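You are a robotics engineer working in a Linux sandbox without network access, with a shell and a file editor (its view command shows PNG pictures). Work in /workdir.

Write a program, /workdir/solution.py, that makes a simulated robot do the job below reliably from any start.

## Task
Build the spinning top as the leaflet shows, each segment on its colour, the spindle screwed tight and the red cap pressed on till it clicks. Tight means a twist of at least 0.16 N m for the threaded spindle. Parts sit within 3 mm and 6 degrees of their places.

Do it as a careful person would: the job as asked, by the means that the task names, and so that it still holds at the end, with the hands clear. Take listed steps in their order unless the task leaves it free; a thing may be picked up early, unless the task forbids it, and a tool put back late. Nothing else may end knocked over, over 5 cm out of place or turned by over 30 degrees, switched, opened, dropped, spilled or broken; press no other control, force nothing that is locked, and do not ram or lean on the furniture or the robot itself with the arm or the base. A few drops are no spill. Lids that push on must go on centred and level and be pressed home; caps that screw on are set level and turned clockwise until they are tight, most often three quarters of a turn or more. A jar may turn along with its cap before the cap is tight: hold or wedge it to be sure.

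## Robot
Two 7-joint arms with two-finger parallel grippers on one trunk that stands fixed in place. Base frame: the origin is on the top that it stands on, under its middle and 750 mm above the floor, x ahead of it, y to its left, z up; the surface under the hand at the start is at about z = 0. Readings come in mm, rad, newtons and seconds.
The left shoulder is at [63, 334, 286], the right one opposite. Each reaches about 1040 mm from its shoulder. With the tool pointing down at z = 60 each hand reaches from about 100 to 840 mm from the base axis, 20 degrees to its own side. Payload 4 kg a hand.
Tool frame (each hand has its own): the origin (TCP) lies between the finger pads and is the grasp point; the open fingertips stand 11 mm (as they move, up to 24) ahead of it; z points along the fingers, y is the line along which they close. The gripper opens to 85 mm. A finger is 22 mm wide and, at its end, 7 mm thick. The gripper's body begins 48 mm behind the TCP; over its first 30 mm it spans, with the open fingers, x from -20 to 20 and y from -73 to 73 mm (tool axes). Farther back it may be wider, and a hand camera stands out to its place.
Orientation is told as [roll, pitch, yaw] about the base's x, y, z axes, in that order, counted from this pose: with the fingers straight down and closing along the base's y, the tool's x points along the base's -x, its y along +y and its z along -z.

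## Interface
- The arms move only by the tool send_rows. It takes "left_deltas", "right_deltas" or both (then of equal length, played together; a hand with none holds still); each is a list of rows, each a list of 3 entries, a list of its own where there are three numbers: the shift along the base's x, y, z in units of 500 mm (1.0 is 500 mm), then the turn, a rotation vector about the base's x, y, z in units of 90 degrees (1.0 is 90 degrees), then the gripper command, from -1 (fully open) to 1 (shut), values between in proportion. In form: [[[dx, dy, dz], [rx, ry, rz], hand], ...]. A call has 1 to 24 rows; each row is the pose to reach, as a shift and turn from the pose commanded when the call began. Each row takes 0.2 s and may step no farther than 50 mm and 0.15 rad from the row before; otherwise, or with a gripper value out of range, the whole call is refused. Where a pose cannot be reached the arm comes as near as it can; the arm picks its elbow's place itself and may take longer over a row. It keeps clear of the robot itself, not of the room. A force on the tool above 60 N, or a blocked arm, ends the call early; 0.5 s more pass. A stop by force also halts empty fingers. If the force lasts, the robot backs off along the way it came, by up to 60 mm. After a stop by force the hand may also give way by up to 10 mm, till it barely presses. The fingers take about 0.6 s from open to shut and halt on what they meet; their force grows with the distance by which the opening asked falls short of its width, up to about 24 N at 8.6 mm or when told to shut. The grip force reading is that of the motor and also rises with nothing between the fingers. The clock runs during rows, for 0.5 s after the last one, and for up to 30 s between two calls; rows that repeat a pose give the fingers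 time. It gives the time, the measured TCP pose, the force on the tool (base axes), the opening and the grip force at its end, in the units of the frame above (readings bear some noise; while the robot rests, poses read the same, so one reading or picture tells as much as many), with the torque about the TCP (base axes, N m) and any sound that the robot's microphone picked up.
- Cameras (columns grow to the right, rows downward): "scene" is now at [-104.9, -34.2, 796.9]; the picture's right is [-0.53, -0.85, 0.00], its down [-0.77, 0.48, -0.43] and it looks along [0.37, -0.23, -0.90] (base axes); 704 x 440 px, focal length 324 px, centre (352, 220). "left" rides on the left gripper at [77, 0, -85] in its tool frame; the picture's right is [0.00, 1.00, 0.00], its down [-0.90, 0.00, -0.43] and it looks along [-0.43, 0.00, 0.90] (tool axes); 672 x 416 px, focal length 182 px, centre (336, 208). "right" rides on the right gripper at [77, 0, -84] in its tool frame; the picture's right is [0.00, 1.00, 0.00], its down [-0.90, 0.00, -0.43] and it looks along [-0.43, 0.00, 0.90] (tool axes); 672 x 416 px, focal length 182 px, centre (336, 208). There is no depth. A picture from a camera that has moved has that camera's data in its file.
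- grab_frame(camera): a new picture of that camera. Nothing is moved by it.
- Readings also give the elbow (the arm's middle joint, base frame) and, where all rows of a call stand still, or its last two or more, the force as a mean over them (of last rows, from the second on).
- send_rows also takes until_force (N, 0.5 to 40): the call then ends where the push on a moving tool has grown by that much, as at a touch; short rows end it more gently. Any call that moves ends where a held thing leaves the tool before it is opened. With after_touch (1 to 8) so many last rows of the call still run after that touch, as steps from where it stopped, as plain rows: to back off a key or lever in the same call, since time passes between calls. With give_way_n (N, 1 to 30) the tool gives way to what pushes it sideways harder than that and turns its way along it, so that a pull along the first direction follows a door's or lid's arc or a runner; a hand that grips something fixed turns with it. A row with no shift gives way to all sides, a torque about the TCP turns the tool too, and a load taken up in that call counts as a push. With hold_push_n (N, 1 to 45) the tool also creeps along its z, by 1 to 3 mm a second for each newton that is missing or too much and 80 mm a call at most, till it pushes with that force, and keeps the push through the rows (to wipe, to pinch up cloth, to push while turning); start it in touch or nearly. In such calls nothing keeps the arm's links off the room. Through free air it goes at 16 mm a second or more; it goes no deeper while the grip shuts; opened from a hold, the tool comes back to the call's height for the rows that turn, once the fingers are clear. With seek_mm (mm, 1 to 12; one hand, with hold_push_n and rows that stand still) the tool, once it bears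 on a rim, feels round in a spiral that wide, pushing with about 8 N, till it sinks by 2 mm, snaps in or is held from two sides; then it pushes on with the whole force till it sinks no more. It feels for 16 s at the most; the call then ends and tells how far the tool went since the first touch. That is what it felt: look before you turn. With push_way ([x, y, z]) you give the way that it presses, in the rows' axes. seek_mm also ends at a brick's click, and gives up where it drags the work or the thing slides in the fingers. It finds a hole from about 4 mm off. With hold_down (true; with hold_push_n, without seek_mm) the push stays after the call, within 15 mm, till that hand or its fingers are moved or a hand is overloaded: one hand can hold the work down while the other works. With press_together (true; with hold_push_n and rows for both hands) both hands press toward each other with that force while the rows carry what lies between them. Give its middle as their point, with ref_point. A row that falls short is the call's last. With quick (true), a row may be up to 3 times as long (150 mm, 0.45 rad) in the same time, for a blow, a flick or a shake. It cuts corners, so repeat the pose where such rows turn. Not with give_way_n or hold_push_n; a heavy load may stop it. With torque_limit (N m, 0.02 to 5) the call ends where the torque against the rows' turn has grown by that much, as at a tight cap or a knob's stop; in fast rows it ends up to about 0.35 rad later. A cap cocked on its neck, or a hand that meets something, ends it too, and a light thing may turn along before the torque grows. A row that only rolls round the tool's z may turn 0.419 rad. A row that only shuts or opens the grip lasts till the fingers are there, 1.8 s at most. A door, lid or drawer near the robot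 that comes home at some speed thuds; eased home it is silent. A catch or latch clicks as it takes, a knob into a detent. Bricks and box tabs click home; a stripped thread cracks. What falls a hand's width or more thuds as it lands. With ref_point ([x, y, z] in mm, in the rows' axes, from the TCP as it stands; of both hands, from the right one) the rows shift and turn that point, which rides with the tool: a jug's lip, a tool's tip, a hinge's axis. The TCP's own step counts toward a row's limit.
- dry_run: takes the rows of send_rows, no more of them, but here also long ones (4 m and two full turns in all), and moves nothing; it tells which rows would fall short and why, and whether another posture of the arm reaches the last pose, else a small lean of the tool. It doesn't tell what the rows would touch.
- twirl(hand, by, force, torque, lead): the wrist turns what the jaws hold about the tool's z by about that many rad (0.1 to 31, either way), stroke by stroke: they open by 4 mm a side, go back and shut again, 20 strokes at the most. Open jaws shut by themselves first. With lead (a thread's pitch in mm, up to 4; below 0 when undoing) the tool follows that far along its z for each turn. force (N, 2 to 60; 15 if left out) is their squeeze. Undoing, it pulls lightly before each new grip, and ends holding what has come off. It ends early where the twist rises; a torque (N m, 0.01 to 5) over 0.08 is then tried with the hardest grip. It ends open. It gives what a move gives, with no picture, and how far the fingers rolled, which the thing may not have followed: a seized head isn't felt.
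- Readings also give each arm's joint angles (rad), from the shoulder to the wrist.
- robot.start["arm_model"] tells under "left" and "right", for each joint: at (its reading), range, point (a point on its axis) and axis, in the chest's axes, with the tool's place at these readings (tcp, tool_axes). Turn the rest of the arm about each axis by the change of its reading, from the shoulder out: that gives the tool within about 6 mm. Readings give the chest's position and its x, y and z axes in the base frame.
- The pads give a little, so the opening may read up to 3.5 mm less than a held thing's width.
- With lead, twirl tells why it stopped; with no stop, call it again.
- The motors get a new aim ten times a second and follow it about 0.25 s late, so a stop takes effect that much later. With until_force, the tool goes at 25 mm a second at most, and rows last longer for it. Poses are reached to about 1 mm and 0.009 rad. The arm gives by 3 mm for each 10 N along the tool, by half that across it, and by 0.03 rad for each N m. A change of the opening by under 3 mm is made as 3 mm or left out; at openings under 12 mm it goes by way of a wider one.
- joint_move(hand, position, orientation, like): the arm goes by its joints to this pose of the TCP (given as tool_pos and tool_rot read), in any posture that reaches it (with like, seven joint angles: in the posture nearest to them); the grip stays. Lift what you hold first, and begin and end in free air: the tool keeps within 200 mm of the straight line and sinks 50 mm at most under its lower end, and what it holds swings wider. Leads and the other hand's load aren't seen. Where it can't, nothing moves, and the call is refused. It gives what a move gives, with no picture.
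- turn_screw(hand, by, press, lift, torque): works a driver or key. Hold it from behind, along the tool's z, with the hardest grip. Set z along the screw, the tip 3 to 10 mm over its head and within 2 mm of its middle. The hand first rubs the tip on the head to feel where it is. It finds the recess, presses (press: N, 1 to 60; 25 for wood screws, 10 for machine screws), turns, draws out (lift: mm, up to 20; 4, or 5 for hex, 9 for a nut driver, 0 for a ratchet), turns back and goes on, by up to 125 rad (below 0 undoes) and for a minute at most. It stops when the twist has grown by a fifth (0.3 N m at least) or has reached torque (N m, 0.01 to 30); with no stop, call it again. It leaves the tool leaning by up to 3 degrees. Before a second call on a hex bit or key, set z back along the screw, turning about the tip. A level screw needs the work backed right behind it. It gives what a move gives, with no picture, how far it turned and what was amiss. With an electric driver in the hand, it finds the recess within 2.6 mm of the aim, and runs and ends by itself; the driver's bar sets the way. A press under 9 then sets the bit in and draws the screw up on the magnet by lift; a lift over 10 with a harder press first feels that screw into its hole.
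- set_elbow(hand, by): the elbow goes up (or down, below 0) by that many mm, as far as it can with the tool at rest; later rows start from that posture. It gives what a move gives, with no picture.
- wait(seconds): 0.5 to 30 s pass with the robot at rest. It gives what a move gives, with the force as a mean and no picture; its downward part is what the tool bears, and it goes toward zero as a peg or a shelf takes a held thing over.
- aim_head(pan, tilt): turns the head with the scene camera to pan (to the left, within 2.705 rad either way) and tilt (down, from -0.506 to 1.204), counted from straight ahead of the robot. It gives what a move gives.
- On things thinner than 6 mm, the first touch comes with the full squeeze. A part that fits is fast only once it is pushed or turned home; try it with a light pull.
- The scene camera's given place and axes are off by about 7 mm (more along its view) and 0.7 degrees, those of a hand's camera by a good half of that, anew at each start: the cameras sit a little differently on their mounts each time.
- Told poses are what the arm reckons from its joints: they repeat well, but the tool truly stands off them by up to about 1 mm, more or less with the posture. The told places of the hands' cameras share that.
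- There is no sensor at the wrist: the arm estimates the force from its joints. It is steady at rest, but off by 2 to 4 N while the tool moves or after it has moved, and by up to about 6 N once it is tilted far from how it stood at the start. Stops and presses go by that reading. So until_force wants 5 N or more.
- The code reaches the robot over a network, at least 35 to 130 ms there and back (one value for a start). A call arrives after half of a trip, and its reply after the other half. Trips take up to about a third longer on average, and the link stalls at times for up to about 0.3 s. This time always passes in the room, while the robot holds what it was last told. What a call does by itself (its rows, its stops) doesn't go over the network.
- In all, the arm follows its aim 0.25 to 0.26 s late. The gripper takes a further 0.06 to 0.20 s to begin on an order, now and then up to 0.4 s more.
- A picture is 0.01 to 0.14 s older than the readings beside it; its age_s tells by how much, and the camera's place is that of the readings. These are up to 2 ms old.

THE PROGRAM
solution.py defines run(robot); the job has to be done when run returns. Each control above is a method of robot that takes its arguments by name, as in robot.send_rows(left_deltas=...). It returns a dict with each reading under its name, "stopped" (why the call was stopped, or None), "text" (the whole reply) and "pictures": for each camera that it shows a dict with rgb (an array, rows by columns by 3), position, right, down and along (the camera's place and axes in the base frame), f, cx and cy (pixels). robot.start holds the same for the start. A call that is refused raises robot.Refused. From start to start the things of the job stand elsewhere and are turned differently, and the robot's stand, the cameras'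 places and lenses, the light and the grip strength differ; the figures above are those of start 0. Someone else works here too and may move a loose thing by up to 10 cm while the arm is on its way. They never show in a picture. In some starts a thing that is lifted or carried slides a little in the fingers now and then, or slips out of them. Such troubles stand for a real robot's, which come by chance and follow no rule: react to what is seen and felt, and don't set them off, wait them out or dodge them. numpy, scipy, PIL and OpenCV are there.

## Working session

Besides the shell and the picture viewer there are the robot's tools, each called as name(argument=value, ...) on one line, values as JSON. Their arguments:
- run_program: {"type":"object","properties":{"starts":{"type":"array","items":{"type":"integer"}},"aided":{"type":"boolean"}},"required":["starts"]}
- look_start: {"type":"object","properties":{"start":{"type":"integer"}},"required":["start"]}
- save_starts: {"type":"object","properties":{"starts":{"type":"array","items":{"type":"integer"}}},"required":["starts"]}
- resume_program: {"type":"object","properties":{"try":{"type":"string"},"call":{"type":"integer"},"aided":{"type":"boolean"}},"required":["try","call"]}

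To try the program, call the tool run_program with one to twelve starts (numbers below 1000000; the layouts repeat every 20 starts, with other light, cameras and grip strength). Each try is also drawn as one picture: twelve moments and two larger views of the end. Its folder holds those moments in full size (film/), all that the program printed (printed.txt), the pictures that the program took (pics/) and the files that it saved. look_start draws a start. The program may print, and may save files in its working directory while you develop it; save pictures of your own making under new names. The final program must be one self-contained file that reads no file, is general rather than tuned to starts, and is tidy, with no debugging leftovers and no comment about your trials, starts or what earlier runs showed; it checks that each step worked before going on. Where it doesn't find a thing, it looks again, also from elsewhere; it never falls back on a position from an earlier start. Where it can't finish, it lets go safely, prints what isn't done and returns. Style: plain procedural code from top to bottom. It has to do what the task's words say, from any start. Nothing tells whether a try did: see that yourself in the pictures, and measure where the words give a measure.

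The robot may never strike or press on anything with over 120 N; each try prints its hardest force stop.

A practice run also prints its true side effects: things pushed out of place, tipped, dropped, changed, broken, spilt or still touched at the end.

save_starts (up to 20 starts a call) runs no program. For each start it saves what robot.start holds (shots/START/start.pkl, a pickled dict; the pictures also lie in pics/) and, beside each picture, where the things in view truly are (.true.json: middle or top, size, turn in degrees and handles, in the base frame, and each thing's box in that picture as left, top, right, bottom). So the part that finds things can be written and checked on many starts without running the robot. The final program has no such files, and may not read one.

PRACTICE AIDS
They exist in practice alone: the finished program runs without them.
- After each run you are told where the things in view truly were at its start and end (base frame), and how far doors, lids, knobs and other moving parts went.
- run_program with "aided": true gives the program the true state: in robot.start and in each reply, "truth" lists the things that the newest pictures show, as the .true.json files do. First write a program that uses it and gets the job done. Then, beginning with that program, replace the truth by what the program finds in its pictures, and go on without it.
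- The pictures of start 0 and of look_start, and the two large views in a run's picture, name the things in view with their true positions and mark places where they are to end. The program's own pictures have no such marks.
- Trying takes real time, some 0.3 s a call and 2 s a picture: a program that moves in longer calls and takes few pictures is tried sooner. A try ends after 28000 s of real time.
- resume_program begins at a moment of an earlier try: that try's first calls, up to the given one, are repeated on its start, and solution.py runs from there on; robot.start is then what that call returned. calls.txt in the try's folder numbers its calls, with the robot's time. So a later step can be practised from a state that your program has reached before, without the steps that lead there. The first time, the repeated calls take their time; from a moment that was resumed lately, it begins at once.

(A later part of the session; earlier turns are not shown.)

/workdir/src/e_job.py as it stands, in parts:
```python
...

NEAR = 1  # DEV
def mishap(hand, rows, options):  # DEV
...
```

```bash
cd /workdir && sed -i 's/^NEAR = 1  # DEV/NEAR = 0  # DEV/' src/e_job.py && cp -r src tmp/src_ctx11a && dev/build.sh final && sed -n 1,480p solution.py
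```

```text
1995 solution.py
"""Builds the spinning top: ballast, three segments, lid, spindle, sleeve, cap.

Lengths are in mm, angles in rad. A frame is a 4 x 4 matrix in the base frame.
A part's own frame has its origin in the middle of its underside (under the
knob for a segment) and z along its axis.
"""
import cv2
import numpy as np
from scipy.spatial.transform import Rotation

PI = np.pi
HANDS = ("left", "right")
SIDE = {"left": 1.0, "right": -1.0}
FINGERS_DOWN = np.diag([-1.0, 1.0, -1.0])
UP = np.array([0.0, 0.0, 1.0])

SEGMENTS = ("red", "yellow", "blue")
ORDER = ("ballast",) + SEGMENTS + ("lid", "spindle", "sleeve", "cap")

# The body: its colour patches, counted anticlockwise from the red one, and its rim.
FLOOR_Z, RIM_Z, RIM_RADIUS, POST_Z = 64.3, 74.3, 51.85, 116.0
PATCH = np.array([[45.7, 0], [30.9, 21.65], [22.5, 16.9], [30.4, 0], [22.5, -16.9], [30.9, -21.65]])
SEGMENT_SEAT = 25.8
LEAFLET_WIDTH, LEAFLET_DEPTH, LEAFLET_HEIGHT = 420.0, 193.0, 265.0

# What the program knows: the robot, its last reading and all that it has seen.
job = {}


# ---------------------------------------------------------------- geometry

def wrap(angle):
    return (angle + PI) % (2 * PI) - PI


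def turn_z(angle):
    c, s = np.cos(angle), np.sin(angle)
    return np.array([[c, -s, 0], [s, c, 0], [0, 0, 1.0]])


def turn_y(angle):
    c, s = np.cos(angle), np.sin(angle)
    return np.array([[c, 0, s], [0, 1.0, 0], [-s, 0, c]])


def turn_by(vector):
    return cv2.Rodrigues(np.asarray(vector, float))[0]


def frame(position=(0, 0, 0), axes=np.eye(3)):
    result = np.eye(4)
    result[:3, :3], result[:3, 3] = axes, position
    return result


def apply(transform, points):
    return np.asarray(points, float) @ transform[:3, :3].T + transform[:3, 3]


def nudge(transform, change):
    """Shifts a frame by change[:3] and turns it about its origin by change[3:]."""
    return frame(transform[:3, 3] + change[:3], turn_by(change[3:6]) @ transform[:3, :3])


def bearing(vector):
    return np.arctan2(vector[1], vector[0])


def lean_of(transform):
    """Angle between a frame's z and the vertical."""
    return np.arccos(np.clip(transform[2, 2], -1, 1))


def ring(radius, z, corners=36):
    angle = np.arange(corners) * 2 * PI / corners
    return np.stack([radius * np.cos(angle), radius * np.sin(angle), np.full(corners, float(z))], 1)


def lathe(*profile, corners=36):
    return np.vstack([ring(radius, z, corners) for radius, z in profile])


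def level(outline, z):
    return np.c_[outline, np.full(len(outline), float(z))]


def box(xs, ys, zs):
    return np.array([[x, y, z] for x in xs for y in ys for z in zs], float)


def distance_to_line(points, a, b):
    along = np.clip((points - a) @ (b - a) / max((b - a) @ (b - a), 1e-9), 0, 1)
    return np.linalg.norm(points - a - along[..., None] * (b - a), axis=-1)

# Each part as a list of convex pieces.
SEGMENT_OUTLINE = np.array([[23.85, 0], [0, 41.2], [-14.55, 16], [-14.55, -16], [0, -41.2]])
SEGMENT_PLATE = np.vstack([level(SEGMENT_OUTLINE, 7.5), level(SEGMENT_OUTLINE, 2.1), level(0.85 * SEGMENT_OUTLINE, 0)])
SHAPE = {colour: [SEGMENT_PLATE, lathe((6, 7.5), (6, 20))] for colour in SEGMENTS}
SHAPE["ballast"] = [lathe((21, 0), (21.9, 1), (21.9, 5), (21, 6)), lathe((9, 6), (9, 25), (8.2, 26))]
# The lid's boss goes through to its inside.
LID_INSIDE = 18.7
SHAPE["lid"] = [lathe((57, 0), (57, 20), corners=6), lathe((14.2, 20), (14.2, 36), corners=6)]
SHAPE["spindle"] = [lathe((12, 0), (13.1, 1.1), (13.1, 15.5)), lathe((4.6, 15.5), (4.6, 64), (2.8, 66))]
SHAPE["sleeve"] = [lathe((10.3, 0), (11, 0.7), (11, 37.3), (10.3, 38))]
SHAPE["cap"] = [lathe((12, 0), (12.8, 1), (12.8, 13.7), (10.2, 17.5), (5.3, 20.8))]
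COLOUR = dict({colour: colour for colour in SEGMENTS},
              ballast="grey", lid="white", spindle="green", sleeve="orange", cap="red")

# How each part can rest on the table, in degrees: its lean and, for a segment, which edge is down.
RESTS = {colour: [(0, 0), (90, -30), (90, 30), (90, 180), (139, -30), (139, 30), (124, 180), (180, 0)]
         for colour in SEGMENTS}
RESTS.update(ballast=[(0, 0), (123, 0)], lid=[(0, 0), (180, 0)], spindle=[(100, 0), (0, 0)], sleeve=[(0, 0), (90, 0)],
             cap=[(0, 0), (90, 0), (112, 0), (146, 0), (180, 0)])


def resting(name, x, y, yaw, rest):
    """The frame of a part that rests on the table with its origin over x, y."""
    lean, spin = np.radians(rest)
    axes = turn_z(yaw) @ turn_y(lean) @ turn_z(spin)
    return frame((x, y, -(np.vstack(SHAPE[name]) @ axes[2]).min()), axes)


def height_of(name):
    return np.vstack(SHAPE[name])[:, 2].max()


def middle_of(name, place):
    return apply(place, (0, 0, height_of(name) / 2))


def every_rest(name, middle):
    """All the ways in which a round part may rest with its middle over a point."""
    rests = [resting(name, 0, 0, yaw, rest) for rest in RESTS[name]
             for yaw in np.arange(12 if rest[0] % 180 else 1) * PI / 6]
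    return [frame((middle - middle_of(name, rest)) * (1, 1, 0)) @ rest for rest in rests]


def set_down(name, place):
    """How a part comes to rest that is let go of in this frame just over the table."""
    upward = place[2, :3] if name in SEGMENTS else turn_y(lean_of(place))[2]
    rest = max(RESTS[name], key=lambda rest: resting(name, 0, 0, 0, rest)[2, :3] @ upward)
    yaw = bearing(place[:3, 2]) if rest[0] % 180 else bearing(place[:3, 1]) - PI / 2
    return resting(name, place[0, 3], place[1, 3], yaw, rest)


def askew(name, place):
    """Whether a part lies on or against something, and so otherwise than on the bare table."""
    rest = set_down(name, place)
    return place[2, 3] - rest[2, 3] > 3.5 or abs(lean_of(place) - lean_of(rest)) > 0.15


def up_high(name, place):
    """Whether a part lies as high as the top."""
    return place is not None and middle_of(name, place)[2] > 55


def lies(place):
    return lean_of(place) > 0.8


def shows_hole(name, place):
    """Whether a part lies with the hole in its underside turned up."""
    return name in ("ballast", "cap") and lean_of(place) > 2


def has_heading(name, place):
    """Whether a part looks different when it is turned about the vertical."""
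    return name in SEGMENTS + ("lid",) or abs(place[2, 2]) < 0.98


def heading_of(place):
    """The way in which a part leans, or that of its x if it does not."""
    return bearing(place[:3, 2]) if abs(place[2, 2]) < 0.997 else bearing(place[:3, 1]) - PI / 2


def fingertip(opening):
    """How far the fingertips stand ahead of the tool's origin."""
    return np.sqrt(57.5 ** 2 - (opening / 2 - 5.6) ** 2) - 33.0


def tool_frame(hand):
    reading = job["reading"]
    axes = Rotation.from_euler("xyz", reading[hand + "_tool_rot"]).as_matrix() @ FINGERS_DOWN
    return frame(reading[hand + "_tool_pos"], axes)


def arm_points(hand):
    """A point on each joint's axis, as the arm stands now."""
    model, reading = job["arm model"][hand], job["reading"]
    link, points = frame(reading["chest position"], np.array(reading["chest axes"]).T), []
    for point, axis, at, angle in zip(model["point"], model["axis"], model["at"],
                                      reading[hand + "_joint angles"]):
        points.append(apply(link, point))
        turn = turn_by(np.array(axis) * (angle - at))
        link = link @ frame(point - turn @ point, turn)
    return np.array(points)


def arm_capsules(hand):
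    """The arm's base, links and hand as (end, end, radius)."""
    joints, tool = arm_points(hand), tool_frame(hand)
    return [(joints[0] * (1, 1, 0), joints[0], 50), (joints[0], joints[1], 62), (joints[1], joints[3], 68),
            (joints[3], joints[5], 60), (joints[5], apply(tool, (0, 0, -80)), 58),
            (apply(tool, (0, -50, -50)), apply(tool, (0, 50, -50)), 45),
            (apply(tool, (70, 0, -95)), apply(tool, (50, 0, -175)), 45)]

MAST = [(np.array([0.0, 0, 0]), np.array([0.0, 0, 35]), 52), (np.array([38.0, 0, 75]), np.array([-40.0, 0, 90]), 38),
        (np.array([-15.0, 0, 90]), np.array([-100.0, 0, 600]), 32)]


def leaflet_corners(place):
    """Foot, foot, top, top of the leaflet's face; place is x, y and yaw of its middle."""
    x, y = LEAFLET_DEPTH / 2, LEAFLET_WIDTH / 2
    corners = [[-x, -y, 0], [-x, y, 0], [x, y, LEAFLET_HEIGHT], [x, -y, LEAFLET_HEIGHT]]
    return apply(frame((place[0], place[1], 0), turn_z(place[2])), corners)


def patch_points(index):
    return level(PATCH, FLOOR_Z) @ turn_z(index * 2 * PI / 3).T


# ---------------------------------------------------------------- pictures

# Hue ranges in the plane of log(R/G), log(B/G), with the mat's colour at the origin.
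HUES = {"red": (-11, 22), "orange": (-48, -11), "yellow": (-95, -48), "green": (-155, -110), "blue": (85, 150)}
# Weights of R, G and B under which a thing is brighter than what lies round it.
CONTRAST = {"red": (0.3, -1, 0), "orange": (0.3, 0, -1), "yellow": (0.6, 0, -0.75), "blue": (-1, 0, 0.3),
            "green": (-0.7, 0.4, -0.7), "grey": (0.8, -1.6, 1.0), "white": (0.5, -0.8, 0.3)}


def told_frame(picture):
    return frame(picture["position"], np.stack([picture[k] for k in ("right", "down", "along")], 1))


def view_of(picture, camera):
    """A picture with its camera's frame and the robot's pose at that moment; a hand's camera rides on its tool."""
    told = tool_frame(camera) @ job["camera in tool"][camera] if camera in HANDS else told_frame(picture)
    view = {"rgb": picture["rgb"].astype(np.float32), "told": told, "f": picture["f"], "camera": camera,
            "centre": np.array([picture["cx"], picture["cy"]]) - 0.5,
            "arms": [c for hand in HANDS if hand != camera for c in arm_capsules(hand)], "fingers": []}
    if camera in HANDS:
        view["tool"] = tool_frame(camera)
        view["arms"] += arm_capsules(camera)[:2]
        half = job["reading"][camera + "_grip_width"] / 2
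        tip = fingertip(2 * half)
        for s in (-1, 1):
            pad = box((-11, 11), (s * half, s * (half + 8)), (tip - 38, tip))
            link = box((-14, 14), (s * (half + 4), s * (half + 24)), (tip - 60, tip - 36))
            root = box((-20, 20), (s * 8, s * 73), (-78, -70))
            view["fingers"] += [pad, np.vstack([link, box((-8, 8), (s * (half + 10),), (tip - 12,))]),
                                np.vstack([link, root])]
        view["fingers"] = [apply(view["tool"], p) for p in view["fingers"] + [box((-15, 15), (-38, 38), (-48, -78))]]
    return mounted(view, job["mount"][camera])


def mounted(view, mount):
    """The view with its camera's mounting error put right."""
    return dict(view, eye=view["told"] @ frame(mount[:3], turn_by(mount[3:6])))


def project(view, points):
    local = (np.asarray(points, float) - view["eye"][:3, 3]) @ view["eye"][:3, :3]
    return view["centre"] + view["f"] * local[..., :2] / np.maximum(local[..., 2:], 5.0)


def on_plane(view, pixels, z):
    """Where the pixels' rays meet the level plane at z; far away for rays that do not."""
    flat = (np.asarray(pixels, float) - view["centre"]) / view["f"]
    rays = np.concatenate([flat, np.ones_like(flat[..., :1])], -1) @ view["eye"][:3, :3].T
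    eye = view["eye"][:3, 3]
    return eye + rays * (z - eye[2]) / np.minimum(rays[..., 2:], -1e-3)


def sample(image, pixels, blend=cv2.INTER_LINEAR):
    pixels = pixels.astype(np.float32)
    return cv2.remap(image, pixels[..., 0], pixels[..., 1], blend, borderMode=cv2.BORDER_CONSTANT)


def paint(view, pieces, size=None, corner=(0, 0)):
    """A mask of convex pieces, of the whole picture or of a window."""
    mask = np.zeros(size or view["rgb"].shape[:2], np.uint8)
    for piece in pieces:
        pixels = np.clip(project(view, piece) - corner, -20000, 20000)
        cv2.fillConvexPoly(mask, cv2.convexHull(np.round(pixels * 8).astype(np.int32)), 1, shift=3)
    return mask


def capsule_points(view, capsule):
    """Points on the part of a capsule that lies before the camera."""
    a, b, radius = capsule
    eye = view["eye"]
    ball = np.vstack([ring(radius, 0, 12), ring(radius, 0, 12)[:, ::-1], ring(radius, 0, 12)[:, (0, 2, 1)]])
    points = (np.linspace(a, b, 8)[:, None] + ball).reshape(-1, 3)
    return points[(points - eye[:3, 3]) @ eye[:3, 2] > 20]


def colours(view):
    """Masks of the colours in a view, all judged against the mat's own colour."""
    if "colours" in view:
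        return view["colours"]
    logs = np.log(cv2.GaussianBlur(view["rgb"], (0, 0), 0.8) + 6)
    rows, columns = np.mgrid[:logs.shape[0]:4, :logs.shape[1]:4]
    spots, some = on_plane(view, np.stack([columns, rows], -1), 0.0), logs[::4, ::4]
    some = some[(np.hypot(spots[..., 0] - 250, spots[..., 1]) < 750) & (some[..., 1] > np.log(45))]
    tint = some[:, (0, 2)] - some[:, 1:2]
    greenness = -tint.sum(1)
    centre = np.median(tint[abs(greenness - np.percentile(greenness, 85)) < 0.03], axis=0)
    for _ in range(3):
        mat = np.linalg.norm(tint - centre, axis=1) < 0.06
        centre = np.median(tint[mat], axis=0)
    light = logs.mean(-1) - np.median(some[mat].mean(1))
    a, b = logs[..., 0] - logs[..., 1] - centre[0], logs[..., 2] - logs[..., 1] - centre[1]
    hue, strength = np.degrees(np.arctan2(b, a)), np.hypot(a, b)
    masks = {name: (hue > low) & (hue <= high) & (light > -1.7) & (strength > (0.22 if name == "green" else 0.36))
             for name, (low, high) in HUES.items()}
    a, b = cv2.GaussianBlur(a, (0, 0), 0.8), cv2.GaussianBlur(b, (0, 0), 0.8)
    masks["plain"] = (a > -0.03) & (b > 0) & (a + b > 0.125) & (np.hypot(a, b) < 0.36) & (light > -1.2)
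    masks["strength"], masks["blueness"] = strength, b - a
    coloured = cv2.dilate(np.uint8(np.any([masks[name] for name in HUES], axis=0)), np.ones((9, 9), np.uint8))
    masks["grey"] = masks["plain"] & (coloured == 0)
    masks["mat"] = (np.hypot(a, b) < 0.085) & (light > -0.9)
    weight = cv2.GaussianBlur(masks["mat"].astype(np.float32), (0, 0), 20) + 1e-3
    masks["light"] = light - cv2.GaussianBlur(light * masks["mat"], (0, 0), 20) / weight
    view["colours"] = masks
    return masks


def coloured_like(view, name):
    masks = colours(view)
    return masks["red"] | masks["orange"] if name in ("sleeve", "cap") else masks[COLOUR[name]]


def blobs(mask, least=6):
    """The pixels (column, row) of each patch of a mask."""
    mask = cv2.morphologyEx(mask.astype(np.uint8), cv2.MORPH_CLOSE, np.ones((3, 3), np.uint8))
    count, labels, stats, _ = cv2.connectedComponentsWithStats(mask)
    found = []
    for label in range(1, count):
        left, top, width, height, area = stats[label]
        if area >= least:
            found.append(np.argwhere(labels[top:top + height, left:left + width] == label)[:, ::-1] + (left, top))
    return found


def hidden(view, with_body=True):
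    """A mask of what the robot, the leaflet and the stand cover."""
    pieces = [capsule_points(view, capsule) for capsule in view["arms"] + MAST]
    pieces = [piece for piece in pieces if len(piece) > 2] + view["fingers"]
    if "leaflet" in job:
        pieces.append(leaflet_corners(job["leaflet"]))
    if with_body and view["camera"] in job["body"]:
        stand = [box((-58, 58), (-58, 58), (0, 8)), lathe((55, 8), (58, 90), corners=6), lathe((14, 90), (14, job["top"]))]
        pieces += [apply(job["body"][view["camera"]], piece) for piece in stand]
    return paint(view, pieces) > 0


# ---------------------------------------------------------------- finding things

def find_mat(view):
    """The mat's extent: least x, greatest x, least y, greatest y."""
    xs, ys = np.arange(-400.0, 1000, 10), np.arange(-1100.0, 1100, 10)
    grid = np.stack(np.meshgrid(xs, ys, [0.0], indexing="ij"), -1)[:, :, 0]
    mat = sample(colours(view)["mat"].astype(np.uint8), project(view, grid), cv2.INTER_NEAREST)
    cells = max(blobs(cv2.morphologyEx(mat, cv2.MORPH_OPEN, np.ones((3, 3), np.uint8))), key=len)
    return np.r_[np.percentile(xs[cells[:, 1]], (0.3, 99.7)), np.percentile(ys[cells[:, 0]], (0.3, 99.7))]


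def find_leaflet(view):
    """x, y and yaw of the leaflet: its face is bright and plain within its outline."""
    masks = colours(view)
    seen = ~paint(view, [p for p in (capsule_points(view, c) for c in view["arms"]) if len(p) > 2]).astype(bool)
    paper = np.clip(masks["light"], -0.3, 0.4) + 0.4 * masks["grey"] - 0.2 * masks["mat"]
    layers = np.dstack([paper * seen, seen]).astype(np.float32)
    corners = leaflet_corners((0, 0, 0))
    inside, outside = [], []
    for i, count in enumerate((16, 12, 8, 12)):
        a, b = corners[i], corners[(i + 1) % 4]
        inward = corners[(i + 2) % 4] - b
        inward /= np.linalg.norm(inward)
        edge = a + np.linspace(0.04, 0.96, count)[:, None] * (b - a)
        inside.append(edge + 5 * inward)
        outside.append(edge - 7 * inward)
    rims = np.vstack(inside + outside)
    best = np.array([520.0, 0.0, 0.0])
    for spans, steps in (((260, 480, 0.6), (8, 12, 0.05)), ((10, 14, 0.06), (2, 2, 0.01))):
        xs, ys, yaws = [c + np.arange(-s, s + d / 2, d) for c, s, d in zip(best, spans, steps)]
        shifts = np.stack(np.meshgrid(xs, ys, [0.0]), -1).reshape(-1, 3)
        top = -np.inf
        for yaw in yaws:
            values = sample(layers, project(view, shifts[:, None] + rims @ turn_z(yaw).T))
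            within, without = np.split(values, 2, axis=1)
            score = ((within[..., 0] - without[..., 0]) * within[..., 1] * without[..., 1]).mean(1)
            if score.max() > top:
                top, best = score.max(), np.r_[shifts[score.argmax(), :2], yaw]
    return best if top > 0.15 else None


def find_body(view):
    """The body's frame from its three colour patches; its x points to the red one."""
    free = ~hidden(view, with_body=False)
    spots = [[on_plane(view, blob.mean(0), FLOOR_Z) for blob in blobs(colours(view)[colour] & free)]
             for colour in SEGMENTS]
    best, least = None, 9.0
    for trio in ((r, y, b) for r in spots[0] for y in spots[1] if np.linalg.norm(r - y) < 80 for b in spots[2]):
        centre = np.mean(trio, axis=0)
        spokes = np.array([turn_z(-i * 2 * PI / 3) @ (spot - centre) for i, spot in enumerate(trio)])
        yaw = bearing(spokes.mean(0))
        misfit = np.linalg.norm(spokes - turn_z(yaw) @ (33.0, 0, 0), axis=1).max()
        if misfit < least:
            best, least = frame(centre * (1, 1, 0), turn_z(yaw)), misfit
    return best


def searchable(view, spots, near, within):
    """Whether spots lie on the mat, close enough to the camera, and near a given point."""
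    low_x, high_x, low_y, high_y = job["mat"]
    x, y, eye = spots[..., 0], spots[..., 1], view["eye"][:3, 3]
    reach = np.inf if view["camera"] == "scene" or near is not None else min(1.6 * eye[2], 480.0)
    good = (low_x < x) & (x < high_x) & (low_y < y) & (y < high_y) & (np.hypot(x - eye[0], y - eye[1]) < reach)
    local = (spots - np.r_[job["leaflet"][:2], 0]) @ turn_z(job["leaflet"][2])
    good &= (local[..., 0] < 5 - LEAFLET_DEPTH / 2) | (abs(local[..., 1]) > LEAFLET_WIDTH / 2 + 10)
    return good if near is None else good & (np.hypot(x - near[0], y - near[1]) < within)


def find_lid(view, near, within):
    """Where the clear lid may rest, told by its boss: a pale ring round a dark hole, from above or below."""
    limits = job["mat"] if near is None else np.repeat(near[:2], 2) + np.array([-1, 1, -1, 1]) * (within + 30)
    grid = np.stack(np.meshgrid(np.arange(*limits[:2], 1.5), np.arange(*limits[2:], 1.5), [36.0]), -1)[:, :, 0]
    pixels, light = project(view, grid), np.clip(colours(view)["light"], -1, 0.6)
    free = (sample(np.uint8(~view["hidden"]), pixels, cv2.INTER_NEAREST) > 0) & searchable(view, grid, near, within)
    plan = sample(light, pixels)
    x, y = np.meshgrid(np.arange(-16, 17) * 1.5, np.arange(-16, 17) * 1.5)

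    def sectors(inner, outer, count):
        band = (np.hypot(x, y) >= inner) & (np.hypot(x, y) <= outer)
        kernels = [np.float32(band & (np.floor(np.arctan2(y, x) / (2 * PI) % 1 * count) == k)) for k in range(count)]
        return np.sort([cv2.filter2D(plan, -1, kernel / kernel.sum()) for kernel in kernels], axis=0)

    boss = sectors(7, 11, 6)[:3].mean(0)
    shade = 0.0 if near is None else 0.3
    score = np.minimum(boss - sectors(0, 3, 1)[0], boss - sectors(17, 22, 6)[2] + shade) * free
    found = []
    for i, j in np.argwhere((score > 0.11) & (score == cv2.dilate(score, np.ones((15, 15), np.uint8)))):
        shades = sample(light, project(view, grid[i, j] + ring(13.3, 0, 72))[None])[0]
        yaw = np.angle(shades @ np.exp(6j * np.arange(72) * 2 * PI / 72)) / 6
        share, (x, y, _) = min(0.3 + 1.3 * score[i, j], 0.95), on_plane(view, pixels[i, j], 36 - LID_INSIDE)
        found.append((share, frame(grid[i, j] * (1, 1, 0), turn_z(yaw))))
        found += [(0.9 * share, resting("lid", x, y, yaw, (180, 0)))] * ("lid" in job["unsure"])
    return sorted(found, key=lambda f: -f[0])


def match_blob(view, name, blob, covered):
    """For each way to rest, the frame in which a part covers a blob best, as (share of overlap, frame)."""
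    pieces, centre = SHAPE[name], blob.mean(0)
    spot = on_plane(view, centre, np.vstack(pieces)[:, 2].mean())
    reach = int(np.abs(project(view, spot + box((-50, 50), (-50, 50), (-20, 50))) - centre).max().clip(0, 200)) + 4
    corner, size = np.round(centre).astype(int) - reach, (2 * reach, 2 * reach)
    window = cv2.warpAffine(np.uint8(~covered), np.float32([[1, 0, -corner[0]], [0, 1, -corner[1]]]), size)
    shown = np.zeros(size, np.uint8)
    if name in ("ballast", "sleeve", "cap"):
        cv2.fillConvexPoly(shown, cv2.convexHull((blob - corner).astype(np.int32)), 1)
    else:
        within = blob[(np.abs(blob - corner - reach + 0.5) < reach).all(1)] - corner
        shown[within[:, 1], within[:, 0]] = 1
    shown &= window
    if not shown.any():
        return []
    centre = np.argwhere(shown).mean(0)[::-1] + corner

    def overlap(yaw, rest):
        place = resting(name, 0, 0, yaw, rest)
        height = apply(place, np.vstack(pieces)).mean(0)
        place[:2, 3] = (on_plane(view, centre, height[2]) - height)[:2]
        for _ in range(3):
            drawn = paint(view, [apply(place, piece) for piece in pieces], size, corner)
            moments = cv2.moments(drawn & window, True)
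            if not moments["m00"]:
                return 0.0, place
            at = np.array([moments["m10"], moments["m01"]]) / moments["m00"] + corner
            place[:2, 3] += (on_plane(view, centre, height[2]) - on_plane(view, at, height[2]))[:2]
```

```bash
cd /workdir && sed -n 480,860p solution.py
```

```text
            place[:2, 3] += (on_plane(view, centre, height[2]) - on_plane(view, at, height[2]))[:2]
        share = (drawn & shown).sum() / ((drawn & window) | shown).sum() - 0.06 * (rest != RESTS[name][0])
        return share * min(1.0, 0.4 + 0.8 * moments["m00"] / drawn.sum()), place

    matches, any_rest = [], name in ("spindle", "sleeve") or name in job["unsure"]
    for rest in RESTS[name] if any_rest else RESTS[name][:1]:
        yaws = np.arange(0, 2 * PI, 0.2) if rest[0] or name in SEGMENTS else [0.0]
        yaw = max(yaws, key=lambda y: overlap(y, rest)[0])
        matches.append(max((overlap(yaw + d, rest) for d in (0, -0.05, 0.05, -0.1, 0.1)), key=lambda m: m[0]))
    return matches


def find_part(view, name, near=None, within=150.0):
    """Where a loose part may rest on the mat, as (share of overlap, frame), the best first."""
    if "hidden" not in view:
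        view["hidden"] = hidden(view)
    if name == "lid":
        return find_lid(view, near, within)
    masks, covered, pieces, found = colours(view), view["hidden"], SHAPE[name], []
    for blob in blobs(coloured_like(view, name) & ~covered):
        if COLOUR[name] in HUES:
            strength = masks["strength"][blob[:, 1], blob[:, 0]]
            blob = blob[strength > 0.45 * np.percentile(strength, 80)]
        spot = on_plane(view, blob.mean(0), np.vstack(pieces)[:, 2].mean())
        if not searchable(view, spot, near, within):
            continue
        area = paint(view, [apply(resting(name, spot[0], spot[1], 0, RESTS[name][0]), p) for p in pieces]).sum()
        if area < 20 or not 0.2 < len(blob) / area < 2.2 or masks[COLOUR[name]][blob[:, 1], blob[:, 0]].mean() < 0.4:
            continue
        trust = 1 - 0.5 * (name == "ballast") * (masks["light"][blob[:, 1], blob[:, 0]] > 0.3).mean()
        found += [(trust * share, place) for share, place in match_blob(view, name, blob, covered) if trust * share > 0.35]
    return sorted(found, key=lambda f: -f[0])


# ---------------------------------------------------------------- fitting outlines

def edge_samples(view, features):
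    """Points along the visible outlines of features, each (points, colour weights, kind).

    A "solid" hides the outlines of the other solids and is brighter than its ground. So is a "face",
    which shows from one side only, and a "patch", which need not be convex. A "brink" may also be a
    step in shade either way, "metal" is a solid with such brinks, and a "line" is a thin bright one.
    """
    pixels = [project(view, points).astype(np.float32) for points, _, _ in features]
    loops = [np.arange(len(p)) if f[2] == "patch" else cv2.convexHull(p, returnPoints=False)[:, 0]
             for p, f in zip(pixels, features)]
    if "screen" not in view:
        view["screen"] = cv2.dilate(paint(view, view["fingers"]), np.ones((5, 5), np.uint8))
    samples, first = [], np.cumsum([0] + [len(p) for p in pixels])
    for k, (loop, (_, weights, kind)) in enumerate(zip(loops, features)):
        if kind == "face" and cv2.contourArea(pixels[k], True) > -12:
            continue
        corners = pixels[k][loop]
        sides = np.roll(corners, -1, 0) - corners
        lengths = np.linalg.norm(sides, axis=1) + 1e-9
        ends = np.r_[0, np.cumsum(lengths)]
        run = np.arange(0, min(ends[-1], 2000), 1.5)
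        i = np.searchsorted(ends, run, side="right") - 1
        share = (run - ends[i]) / lengths[i]
        spots = corners[i] + share[:, None] * sides[i]
        normals = sides[i, ::-1] * (1, -1) / lengths[i, None] * np.sign(cv2.contourArea(corners, True))
        keep = (lengths[i] < 8) | (np.minimum(share, 1 - share) * lengths[i] > 2)
        keep &= sample(1 - view["screen"], spots[None], cv2.INTER_NEAREST)[0] > 0
        for j, other in enumerate(features):
            if j != k and kind == other[2] in ("solid", "metal"):
                keep &= np.array([cv2.pointPolygonTest(pixels[j][loops[j]], (float(u), float(v)), True) < -1.5
                                  for u, v in spots])
        if keep.any():
            samples.append((first[k] + loop[i][keep], first[k] + np.roll(loop, -1)[i][keep], share[keep],
                            spots[keep], normals[keep], weights, kind))
    return samples


def seek_edges(view, spots, normals, weights, kind, reach):
    """The nearest strong edge across each spot: how far off it is, and whether there is one."""
    steps = np.arange(-reach - 1.5, reach + 1.51, 0.25)
    across = spots[:, None] + steps[:, None] * normals[:, None]
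    tangent = (normals[:, ::-1] * (1, -1))[:, None]
    profile = sum(sample(view["rgb"], across + k * tangent, cv2.INTER_CUBIC) for k in (-0.8, 0, 0.8)) / 3
    if kind == "line":
        response = (profile[:, 6:-6] - (profile[:, :-12] + profile[:, 12:]) / 2) @ weights
    else:
        step = profile[:, 3:-9] - profile[:, 9:-3]
        response = step @ weights
        if kind in ("brink", "metal"):
            response = np.hypot(step @ np.float32((0.3, 0.59, 0.11)), np.maximum(response, 0))
    peak, rows = response.argmax(1), np.arange(len(spots))
    inner = np.clip(peak, 1, response.shape[1] - 2)
    before, top, after = (response[rows, inner + d] for d in (-1, 0, 1))
    offset = steps[6 + inner] + 0.125 * np.clip((before - after) / np.minimum(before - 2 * top + after, -1e-6), -2, 2)
    return offset, (peak == inner) & (top > max(3.5, 0.25 * np.percentile(top, 75)))


def fit(model, spread, reaches=(5, 3, 2, 1.5, 1.5)):
    """Finds the change of a model's numbers that lays its outlines on the edges in its views.

    model(change) gives a list of (view, features); spread is how far each number is thought to be
    off, 0 holding it. Each outline may also swell or shrink a little, as blur makes it.
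    Returns the change and the share of the outlines that lies on an edge.
    """
    spread = np.asarray(spread, float)
    free, change = np.flatnonzero(spread), np.zeros(len(spread))

    def pixels(numbers):
        return np.vstack([project(view, points) for view, features in model(numbers) for points, _, _ in features])

    for reach in reaches:
        parts, start, total = [], 0, 0
        for view, features in model(change):
            for a, b, share, spots, normals, weights, kind in edge_samples(view, features):
                offset, good = seek_edges(view, spots, normals, np.array(weights, np.float32), kind, reach)
                edges, outline = spots + offset[:, None] * normals, np.full(len(good), len(parts))
                parts.append([v[good] for v in (start + a, start + b, share, edges, normals, outline)])
                total += len(good)
            start += sum(len(points) for points, _, _ in features)
        if sum(len(part[0]) for part in parts) < 12:
            return change, 0.0
        a, b, share, edges, normals, outline = (np.concatenate(v) for v in zip(*parts))

        def misses(numbers):
            at = pixels(numbers)
            return ((at[a] + share[:, None] * (at[b] - at[a]) - edges) * normals).sum(1)

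        miss = misses(change)
        slopes = [(misses(change + np.eye(len(spread))[k] * spread * 0.01) - miss) / 0.01 for k in free]
        slopes = np.stack(slopes + [0.25 * (outline == k) for k in range(len(parts))], 1)
        step, so_far = np.zeros(slopes.shape[1]), np.r_[change[free] / spread[free], np.zeros(len(parts))]
        for scale in (reach, reach / 2, reach / 3, reach / 4, reach / 4):
            weight = 1 / (1 + ((miss + slopes @ step) / scale) ** 2) ** 2
            step = -np.linalg.solve((slopes.T * weight) @ slopes + np.eye(len(step)), (slopes.T * weight) @ miss + so_far)
        change[free] += step[:len(free)] * spread[free]
    return change, (np.abs(miss + slopes @ step) < 0.7).sum() / total


def outlines_of(name, rest):
    """The outlines, in its own frame, that show where a part is that rests about so."""
    weights, dark = CONTRAST[COLOUR[name]], (-0.4, -0.3, -0.3)
    if name == "lid":
        z, way = (LID_INSIDE, -1) if lean_of(rest) > 2 else (36, 1)
        return [(ring(14.2, z, 6), weights, "brink"), (ring(5.3, z)[::way], dark, "face")]
    if name == "yellow" and not lies(rest):
        return [(level(SEGMENT_OUTLINE, 7.5), weights, "brink")]
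    if name == "ballast" and not lies(rest):
        return [(ring(21.7, 5.8), weights, "solid"), (SHAPE[name][1], weights, "solid"), (ring(4.9, 25.7), dark, "face")]
    solids = [(piece, weights, "metal" if name == "ballast" else "solid") for piece in SHAPE[name]]
    return solids + [(ring(5.2, 0.3)[::-1], dark, "face")] * int(shows_hole(name, rest))


def placed(outlines, place):
    return [(apply(place, points), weights, kind) for points, weights, kind in outlines]


def fit_part(views, name, place, spread, reaches=(5, 3, 2, 1.5, 1.5)):
    """Refines a part's frame; spread is for its shift and turn along the base's axes."""
    outlines = outlines_of(name, place)
    change, quality = fit(lambda c: [(view, placed(outlines, nudge(place, c))) for view in views], spread, reaches)
    return nudge(place, change), quality


def hole_is_dark(view, place):
    """Whether a view shows a dark hole in the middle of a part's underside."""
    hole, brim = (np.median(sample(view["rgb"], project(view, apply(place, ring(r, 0)))[None])[0, :, 0]) for r in (3, 8))
    return hole < 0.7 * brim


def blueness_at(view, points):
    """How blue a view shows points of the body."""
    return sample(colours(view)["blueness"], project(view, apply(job["body"][view["camera"]], points))[None])


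def deck_blueness(view):
    deck = level([[30, -5], [30, 5], [36, -4], [36, 4], [42, 0]], FLOOR_Z)
    return np.median(blueness_at(view, np.vstack([deck @ turn_z(turn).T for turn in (PI / 3, PI, -PI / 3)])))


def steel_in_bowl(view):
    """The share of the bowl round the post that is bluer than the bare deck, as the ballast's steel is."""
    return (blueness_at(view, lathe((12, 61), (15, 61), (18, 61))) > deck_blueness(view) + 0.045).mean()


def body_features(body, bare=SEGMENTS):
    """The body's rim and those of its patches that are still bare."""
    features = [(apply(body, ring(RIM_RADIUS, RIM_Z, 6)), (0.5, 0, 0.5), "line")]
    weights = {"red": (1, -1, 0), "yellow": (0.5, 0.5, -1), "blue": (-1, 0, 1)}
    return features + [(apply(body, patch_points(i)), weights[colour], "patch")
                       for i, colour in enumerate(SEGMENTS) if colour in bare]


def fit_mount(views, body):
    """A hand camera's mounting error and the body's frame, from views of the body from several sides."""
    def model(change):
        features = body_features(nudge(body, change[6:]))
        return [(mounted(view, change[:6]), features) for view in views]

    change, quality = fit(model, (4, 4, 4, 0.01, 0.01, 0.01, 10, 10, 0.4, 0, 0, 0.1), (8, 5, 3, 2, 1.5, 1.5))
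    return change[:6], nudge(body, change[6:]), quality


def body_seen(view, name, held):
    """The body's frame as it looks past a held part, which takes out the error of the arm's posture."""
    body, bare = job["body"][view["camera"]], [colour for colour in SEGMENTS if colour in job["loose"]]
    view = {key: value for key, value in view.items() if key != "screen"}
    view["fingers"] = view["fingers"] + [apply(view["tool"] @ held, piece) for piece in SHAPE[name]]
    change, quality = fit(lambda c: [(view, body_features(nudge(body, c), bare))], (2, 2, 0, 0, 0, 0.04), (4, 3, 2, 1.5))
    return nudge(body, change) if quality > 0.7 else body


def has_moved(name, before, after, by):
    points = np.vstack(SHAPE[name])
    return np.linalg.norm(apply(before, points) - apply(after, points), axis=1).max() > by


def fit_held(view, name, held, way, start, spread, reaches=(4, 3, 2, 1.5)):
    """Refines a held part's frame in the tool by four numbers: shifts along x, y and a way, and a turn about z."""
    def moved(change):
        x, y, along, turn = start + change
        return nudge(held, np.r_[(x, y, 0) + along * way, 0, 0, turn])

    outlines = outlines_of(name, view["tool"] @ held)
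    change, quality = fit(lambda c: [(view, placed(outlines, view["tool"] @ moved(c)))], spread, reaches)
    return moved(change), quality


def find_slide(view, name, held):
    """A held part's frame in the tool: the one given, unless the view shows that it has slid or turned."""
    down, spins = -view["tool"][2, :3] * (1, 0, 1), name in SEGMENTS
    starts = [(0, 0, drop, 0) for drop in (0, 5, 10, 15, -5)]
    starts += [(0, 0, 0, turn) for turn in (-0.24, -0.12, 0.12, 0.24) if spins]
    _, as_before = fit_held(view, name, held, down, np.zeros(4), (0.3, 0.3, 0, 0.003 * spins), (2, 1.5))
    fits = [fit_held(view, name, held, down, start, (0, 0.2, 4, 0.08 * spins)) for start in starts]
    slid, quality = max(fits, key=lambda f: f[1])
    gain = quality - as_before
    return slid if gain > 0.05 and has_moved(name, held, slid, 2.5 if gain < 0.25 else 1.2) else held


def signs_of(view, name, on_top):
    """Maps of a part's colour and of dark holes: 1 where a view shows it, -1 where not, 0 where it cannot tell."""
    masks, blind = colours(view), []
    if "lid" not in job["loose"]:
        blind.append(lathe((13, 90), (13, job["top"])))
    elif name != "lid":
        blind.append(lathe((5, FLOOR_Z), (5, POST_Z)))
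    if not on_top:
        blind.append(lathe((50, 55), (57, 70), (57, 88)))
    elif name in SEGMENTS:
        patch = patch_points(SEGMENTS.index(name))
        blind += [patch[:4], patch[[3, 4, 5, 0]]]
    if name == "ballast":
        least = deck_blueness(view) + 0.025 if on_top else -0.035
        shown = masks["plain"] & (least < masks["blueness"]) & (masks["blueness"] < 0.075)
    elif name == "lid":
        shown = masks["plain"] & (abs(masks["blueness"] + 0.075) < 0.055)
    else:
        shown = masks[COLOUR[name]] & (masks["strength"] > 0.6 * (name in ("sleeve", "cap")))
    dark = cv2.morphologyEx(masks["light"], cv2.MORPH_BLACKHAT, np.ones((19, 19), np.uint8)) > 0.45
    clear = 1 - paint(view, view["fingers"] + [apply(job["body"][view["camera"]], piece) for piece in blind])
    mirrored = (name == "ballast") * (masks["strength"] < 0.5) * ~masks["mat"]
    return np.float32([np.where(shown, 1, (dark - 1) * (1 - 0.5 * mirrored)), 2 * dark - 1]) * clear


def find_anyhow(views, name, middle, reach):
    """The frame of a part that lies in any way near a point, or None: random frames climb to cover its colour."""
    pieces = [lathe((14.2, 20), (14.2, 36), corners=6)] if name == "lid" else SHAPE[name]
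    pieces = [piece[::2] if len(piece) > 15 else piece for piece in pieces]
    origin, dice = frame(-np.vstack(pieces).mean(0)), np.random.default_rng(len(job["failed"]))
    corners = [np.round(project(view, middle)).astype(int) - 130 for view in views]
    signs = [[cv2.warpAffine(sign, np.float32([[1, 0, -u], [0, 1, -v]]), (260, 260))
              for sign in signs_of(view, name, middle[2] > FLOOR_Z)] for view, (u, v) in zip(views, corners)]

    def cover(centred):
        place, total = centred @ origin, 0.0
        solids = [apply(place, piece) for piece in pieces]
        holes = [apply(place, points) for points, _, kind in outlines_of(name, place) if kind == "face"]
        for view, (colour, dark), corner in zip(views, signs, corners):
            total += colour[paint(view, solids, colour.shape, corner).view(bool)].sum()
            total += 3 * dark[paint(view, holes, dark.shape, corner).view(bool)].sum()
        return total * (1 if lean_of(place) < 1.2 else 0 if name == "lid" else 0.95 if name in SEGMENTS else 1)

    steps = np.arange(-reach, reach + 1, 4.0)
    spots = middle + box(steps, steps, np.arange(-28, 29, 4.0))
    votes = sum(sample(cv2.GaussianBlur(colour, (0, 0), 6), project(view, spots)[None] - corner)[0]
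                for view, (colour, _), corner in zip(views, signs, corners))
    starts = [frame(spots[i], Rotation.from_quat(dice.normal(size=4)).as_matrix())
              for i in dice.choice(np.argsort(votes)[-60:], 1000)]
    found = []
    for upward in (1,) if name in ("lid", "sleeve") else (1, -1):
        ranked = [(cover(start), start) for start in starts if upward * start[2, 2] > 0]
        for count, step in ((24, 1.0), (12, 0.6), (6, 0.3), (4, 0.15)):
            ranked = sorted(ranked, key=lambda r: -r[0])[:count]
            for i in list(range(count)) * 60:
                moved = nudge(ranked[i][1], step * dice.normal(size=6) * (3, 3, 4, 0.25, 0.25, 0.25))
                ranked[i] = max(ranked[i], (cover(moved), moved), key=lambda r: r[0])
        found += [(total, centred @ origin) for total, centred in ranked]
    solids = [apply(max(found, key=lambda f: f[0])[1], piece) for piece in pieces]
    inside = np.concatenate([colour[paint(view, solids, colour.shape, corner).view(bool)]
                             for view, (colour, _), corner in zip(views, signs, corners)])
    area = max(np.count_nonzero(inside), 0.4 * len(inside), 1)
    fits = [fit_part(views, name, place, (1.5, 1.5, 1.5, 0.08, 0.08, 0.08), (3, 2, 1.5, 1.5)) for _, place in found]
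    missed = [place for n, place in job["missed"] if n == name]
    scores = [total / area + quality - 0.1 * sum(not has_moved(name, before, place, 10) for before in missed)
              for (total, _), (place, quality) in zip(found, fits)]
    place, quality = fits[np.argmax(scores)]
    if name == "lid" and apply(place, UP * 36)[2] < 28:
        place = set_down(name, place @ frame(UP * (36 + LID_INSIDE), turn_y(PI)))
    least_score, least_quality = (0.8, 0.35) if name == "ballast" else (1.0, 0.45)
    return place if max(scores) > least_score and quality > least_quality else None


# ---------------------------------------------------------------- planning
# A pose is x, y, z, heading, pitch. The camera rides behind the heading, and with a pitch
# above 0 the hand leans forward over its fingers, so that the camera is on its upper side.

UPPER_ARM, FOREARM, WRIST = 420.8, 314.3, 309.5
HEADINGS = np.arange(24) * PI / 12


def pose_frame(pose):
    return frame(pose[:3], turn_z(pose[3]) @ turn_y(pose[4]) @ FINGERS_DOWN)


def pose_of(tool):
    heading = bearing(tool[:3, 1]) - PI / 2
    fingers = turn_z(-heading) @ tool[:3, 2]
    return np.r_[tool[:3, 3], heading, np.arctan2(-fingers[0], -fingers[2])]


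def pose_now(hand):
    return pose_of(tool_frame(hand))


def raised(pose, by):
    return pose + (0, 0, by, 0, 0)


def shoulder(hand):
    return np.array([63.0, 334.0 * SIDE[hand], 286.0])


def station(hand, outward, radius, z):
    """A pose round the arm's own base, so far to its own side, with the camera facing the base."""
    around = SIDE[hand] * outward
    return np.r_[shoulder(hand)[:2] + radius * np.array([np.cos(around), np.sin(around)]), z, around + PI, 0.0]


def home(hand):
    """Where a hand waits: to its own side, as far as the wall allows."""
    room = job["mat"][3] - 170 - shoulder("left")[1] if hand == "left" else np.inf
    return station(hand, np.arcsin(np.clip(room / 290, -0.15, 0.7)), 290.0, 380.0)


def other(hand):
    return HANDS[1 - HANDS.index(hand)]


def postures(hand, poses):
    """Joint angles that reach poses with the elbow up, and where elbow and wrist then are."""
    tools = np.array([pose_frame(pose) for pose in poses])
    wrist = tools[:, :3, 3] - WRIST * tools[:, :3, 2]
    span = wrist - shoulder(hand)
    length, around = np.linalg.norm(span, axis=1), bearing(span.T)
    bend = np.arccos(np.clip((length ** 2 - UPPER_ARM ** 2 - FOREARM ** 2) / (2 * UPPER_ARM * FOREARM), -1, 1))
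    lean = np.arccos(span[:, 2] / length) - np.arctan2(FOREARM * np.sin(bend), UPPER_ARM + FOREARM * np.cos(bend))
    forearm = Rotation.from_euler("ZY", np.c_[around, lean + bend]).as_matrix()
    m = forearm.transpose(0, 2, 1) @ tools[:, :3, :3]
    angles = np.c_[-SIDE[hand] * around, lean, np.zeros(len(tools)), bend,
                   SIDE[hand] * np.arctan2(m[:, 1, 2], m[:, 0, 2]), np.arccos(np.clip(m[:, 2, 2], -1, 1)),
                   wrap(PI + SIDE[hand] * np.arctan2(m[:, 2, 1], -m[:, 2, 0]))]
    return angles, wrist - FOREARM * forearm[:, :, 2], wrist


def joint_room(angles):
    """How far the joints stay from their ends and from folding the wrist straight."""
    return np.min([2.8 - abs(angles[:, 0]), 2.5 - angles[:, 3], angles[:, 3] - 0.45, 2.2 - abs(angles[:, 4]),
                   angles[:, 5] - 0.15, 1.92 - angles[:, 5], 2.8 - abs(angles[:, 6])], axis=0)


def hand_balls(opening):
    """The hand as balls (x, y, z, radius) in the tool frame; the pads come first."""
    half, tip = opening / 2, fingertip(opening)
    pads = np.c_[box((-11, 0, 11), (-half - 7, -half, half, half + 7), (tip, tip - 12, tip - 25)), np.zeros(36)]
    links = [(0, s * y, z, r) for s in (-1, 1) for y, z, r in (
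```

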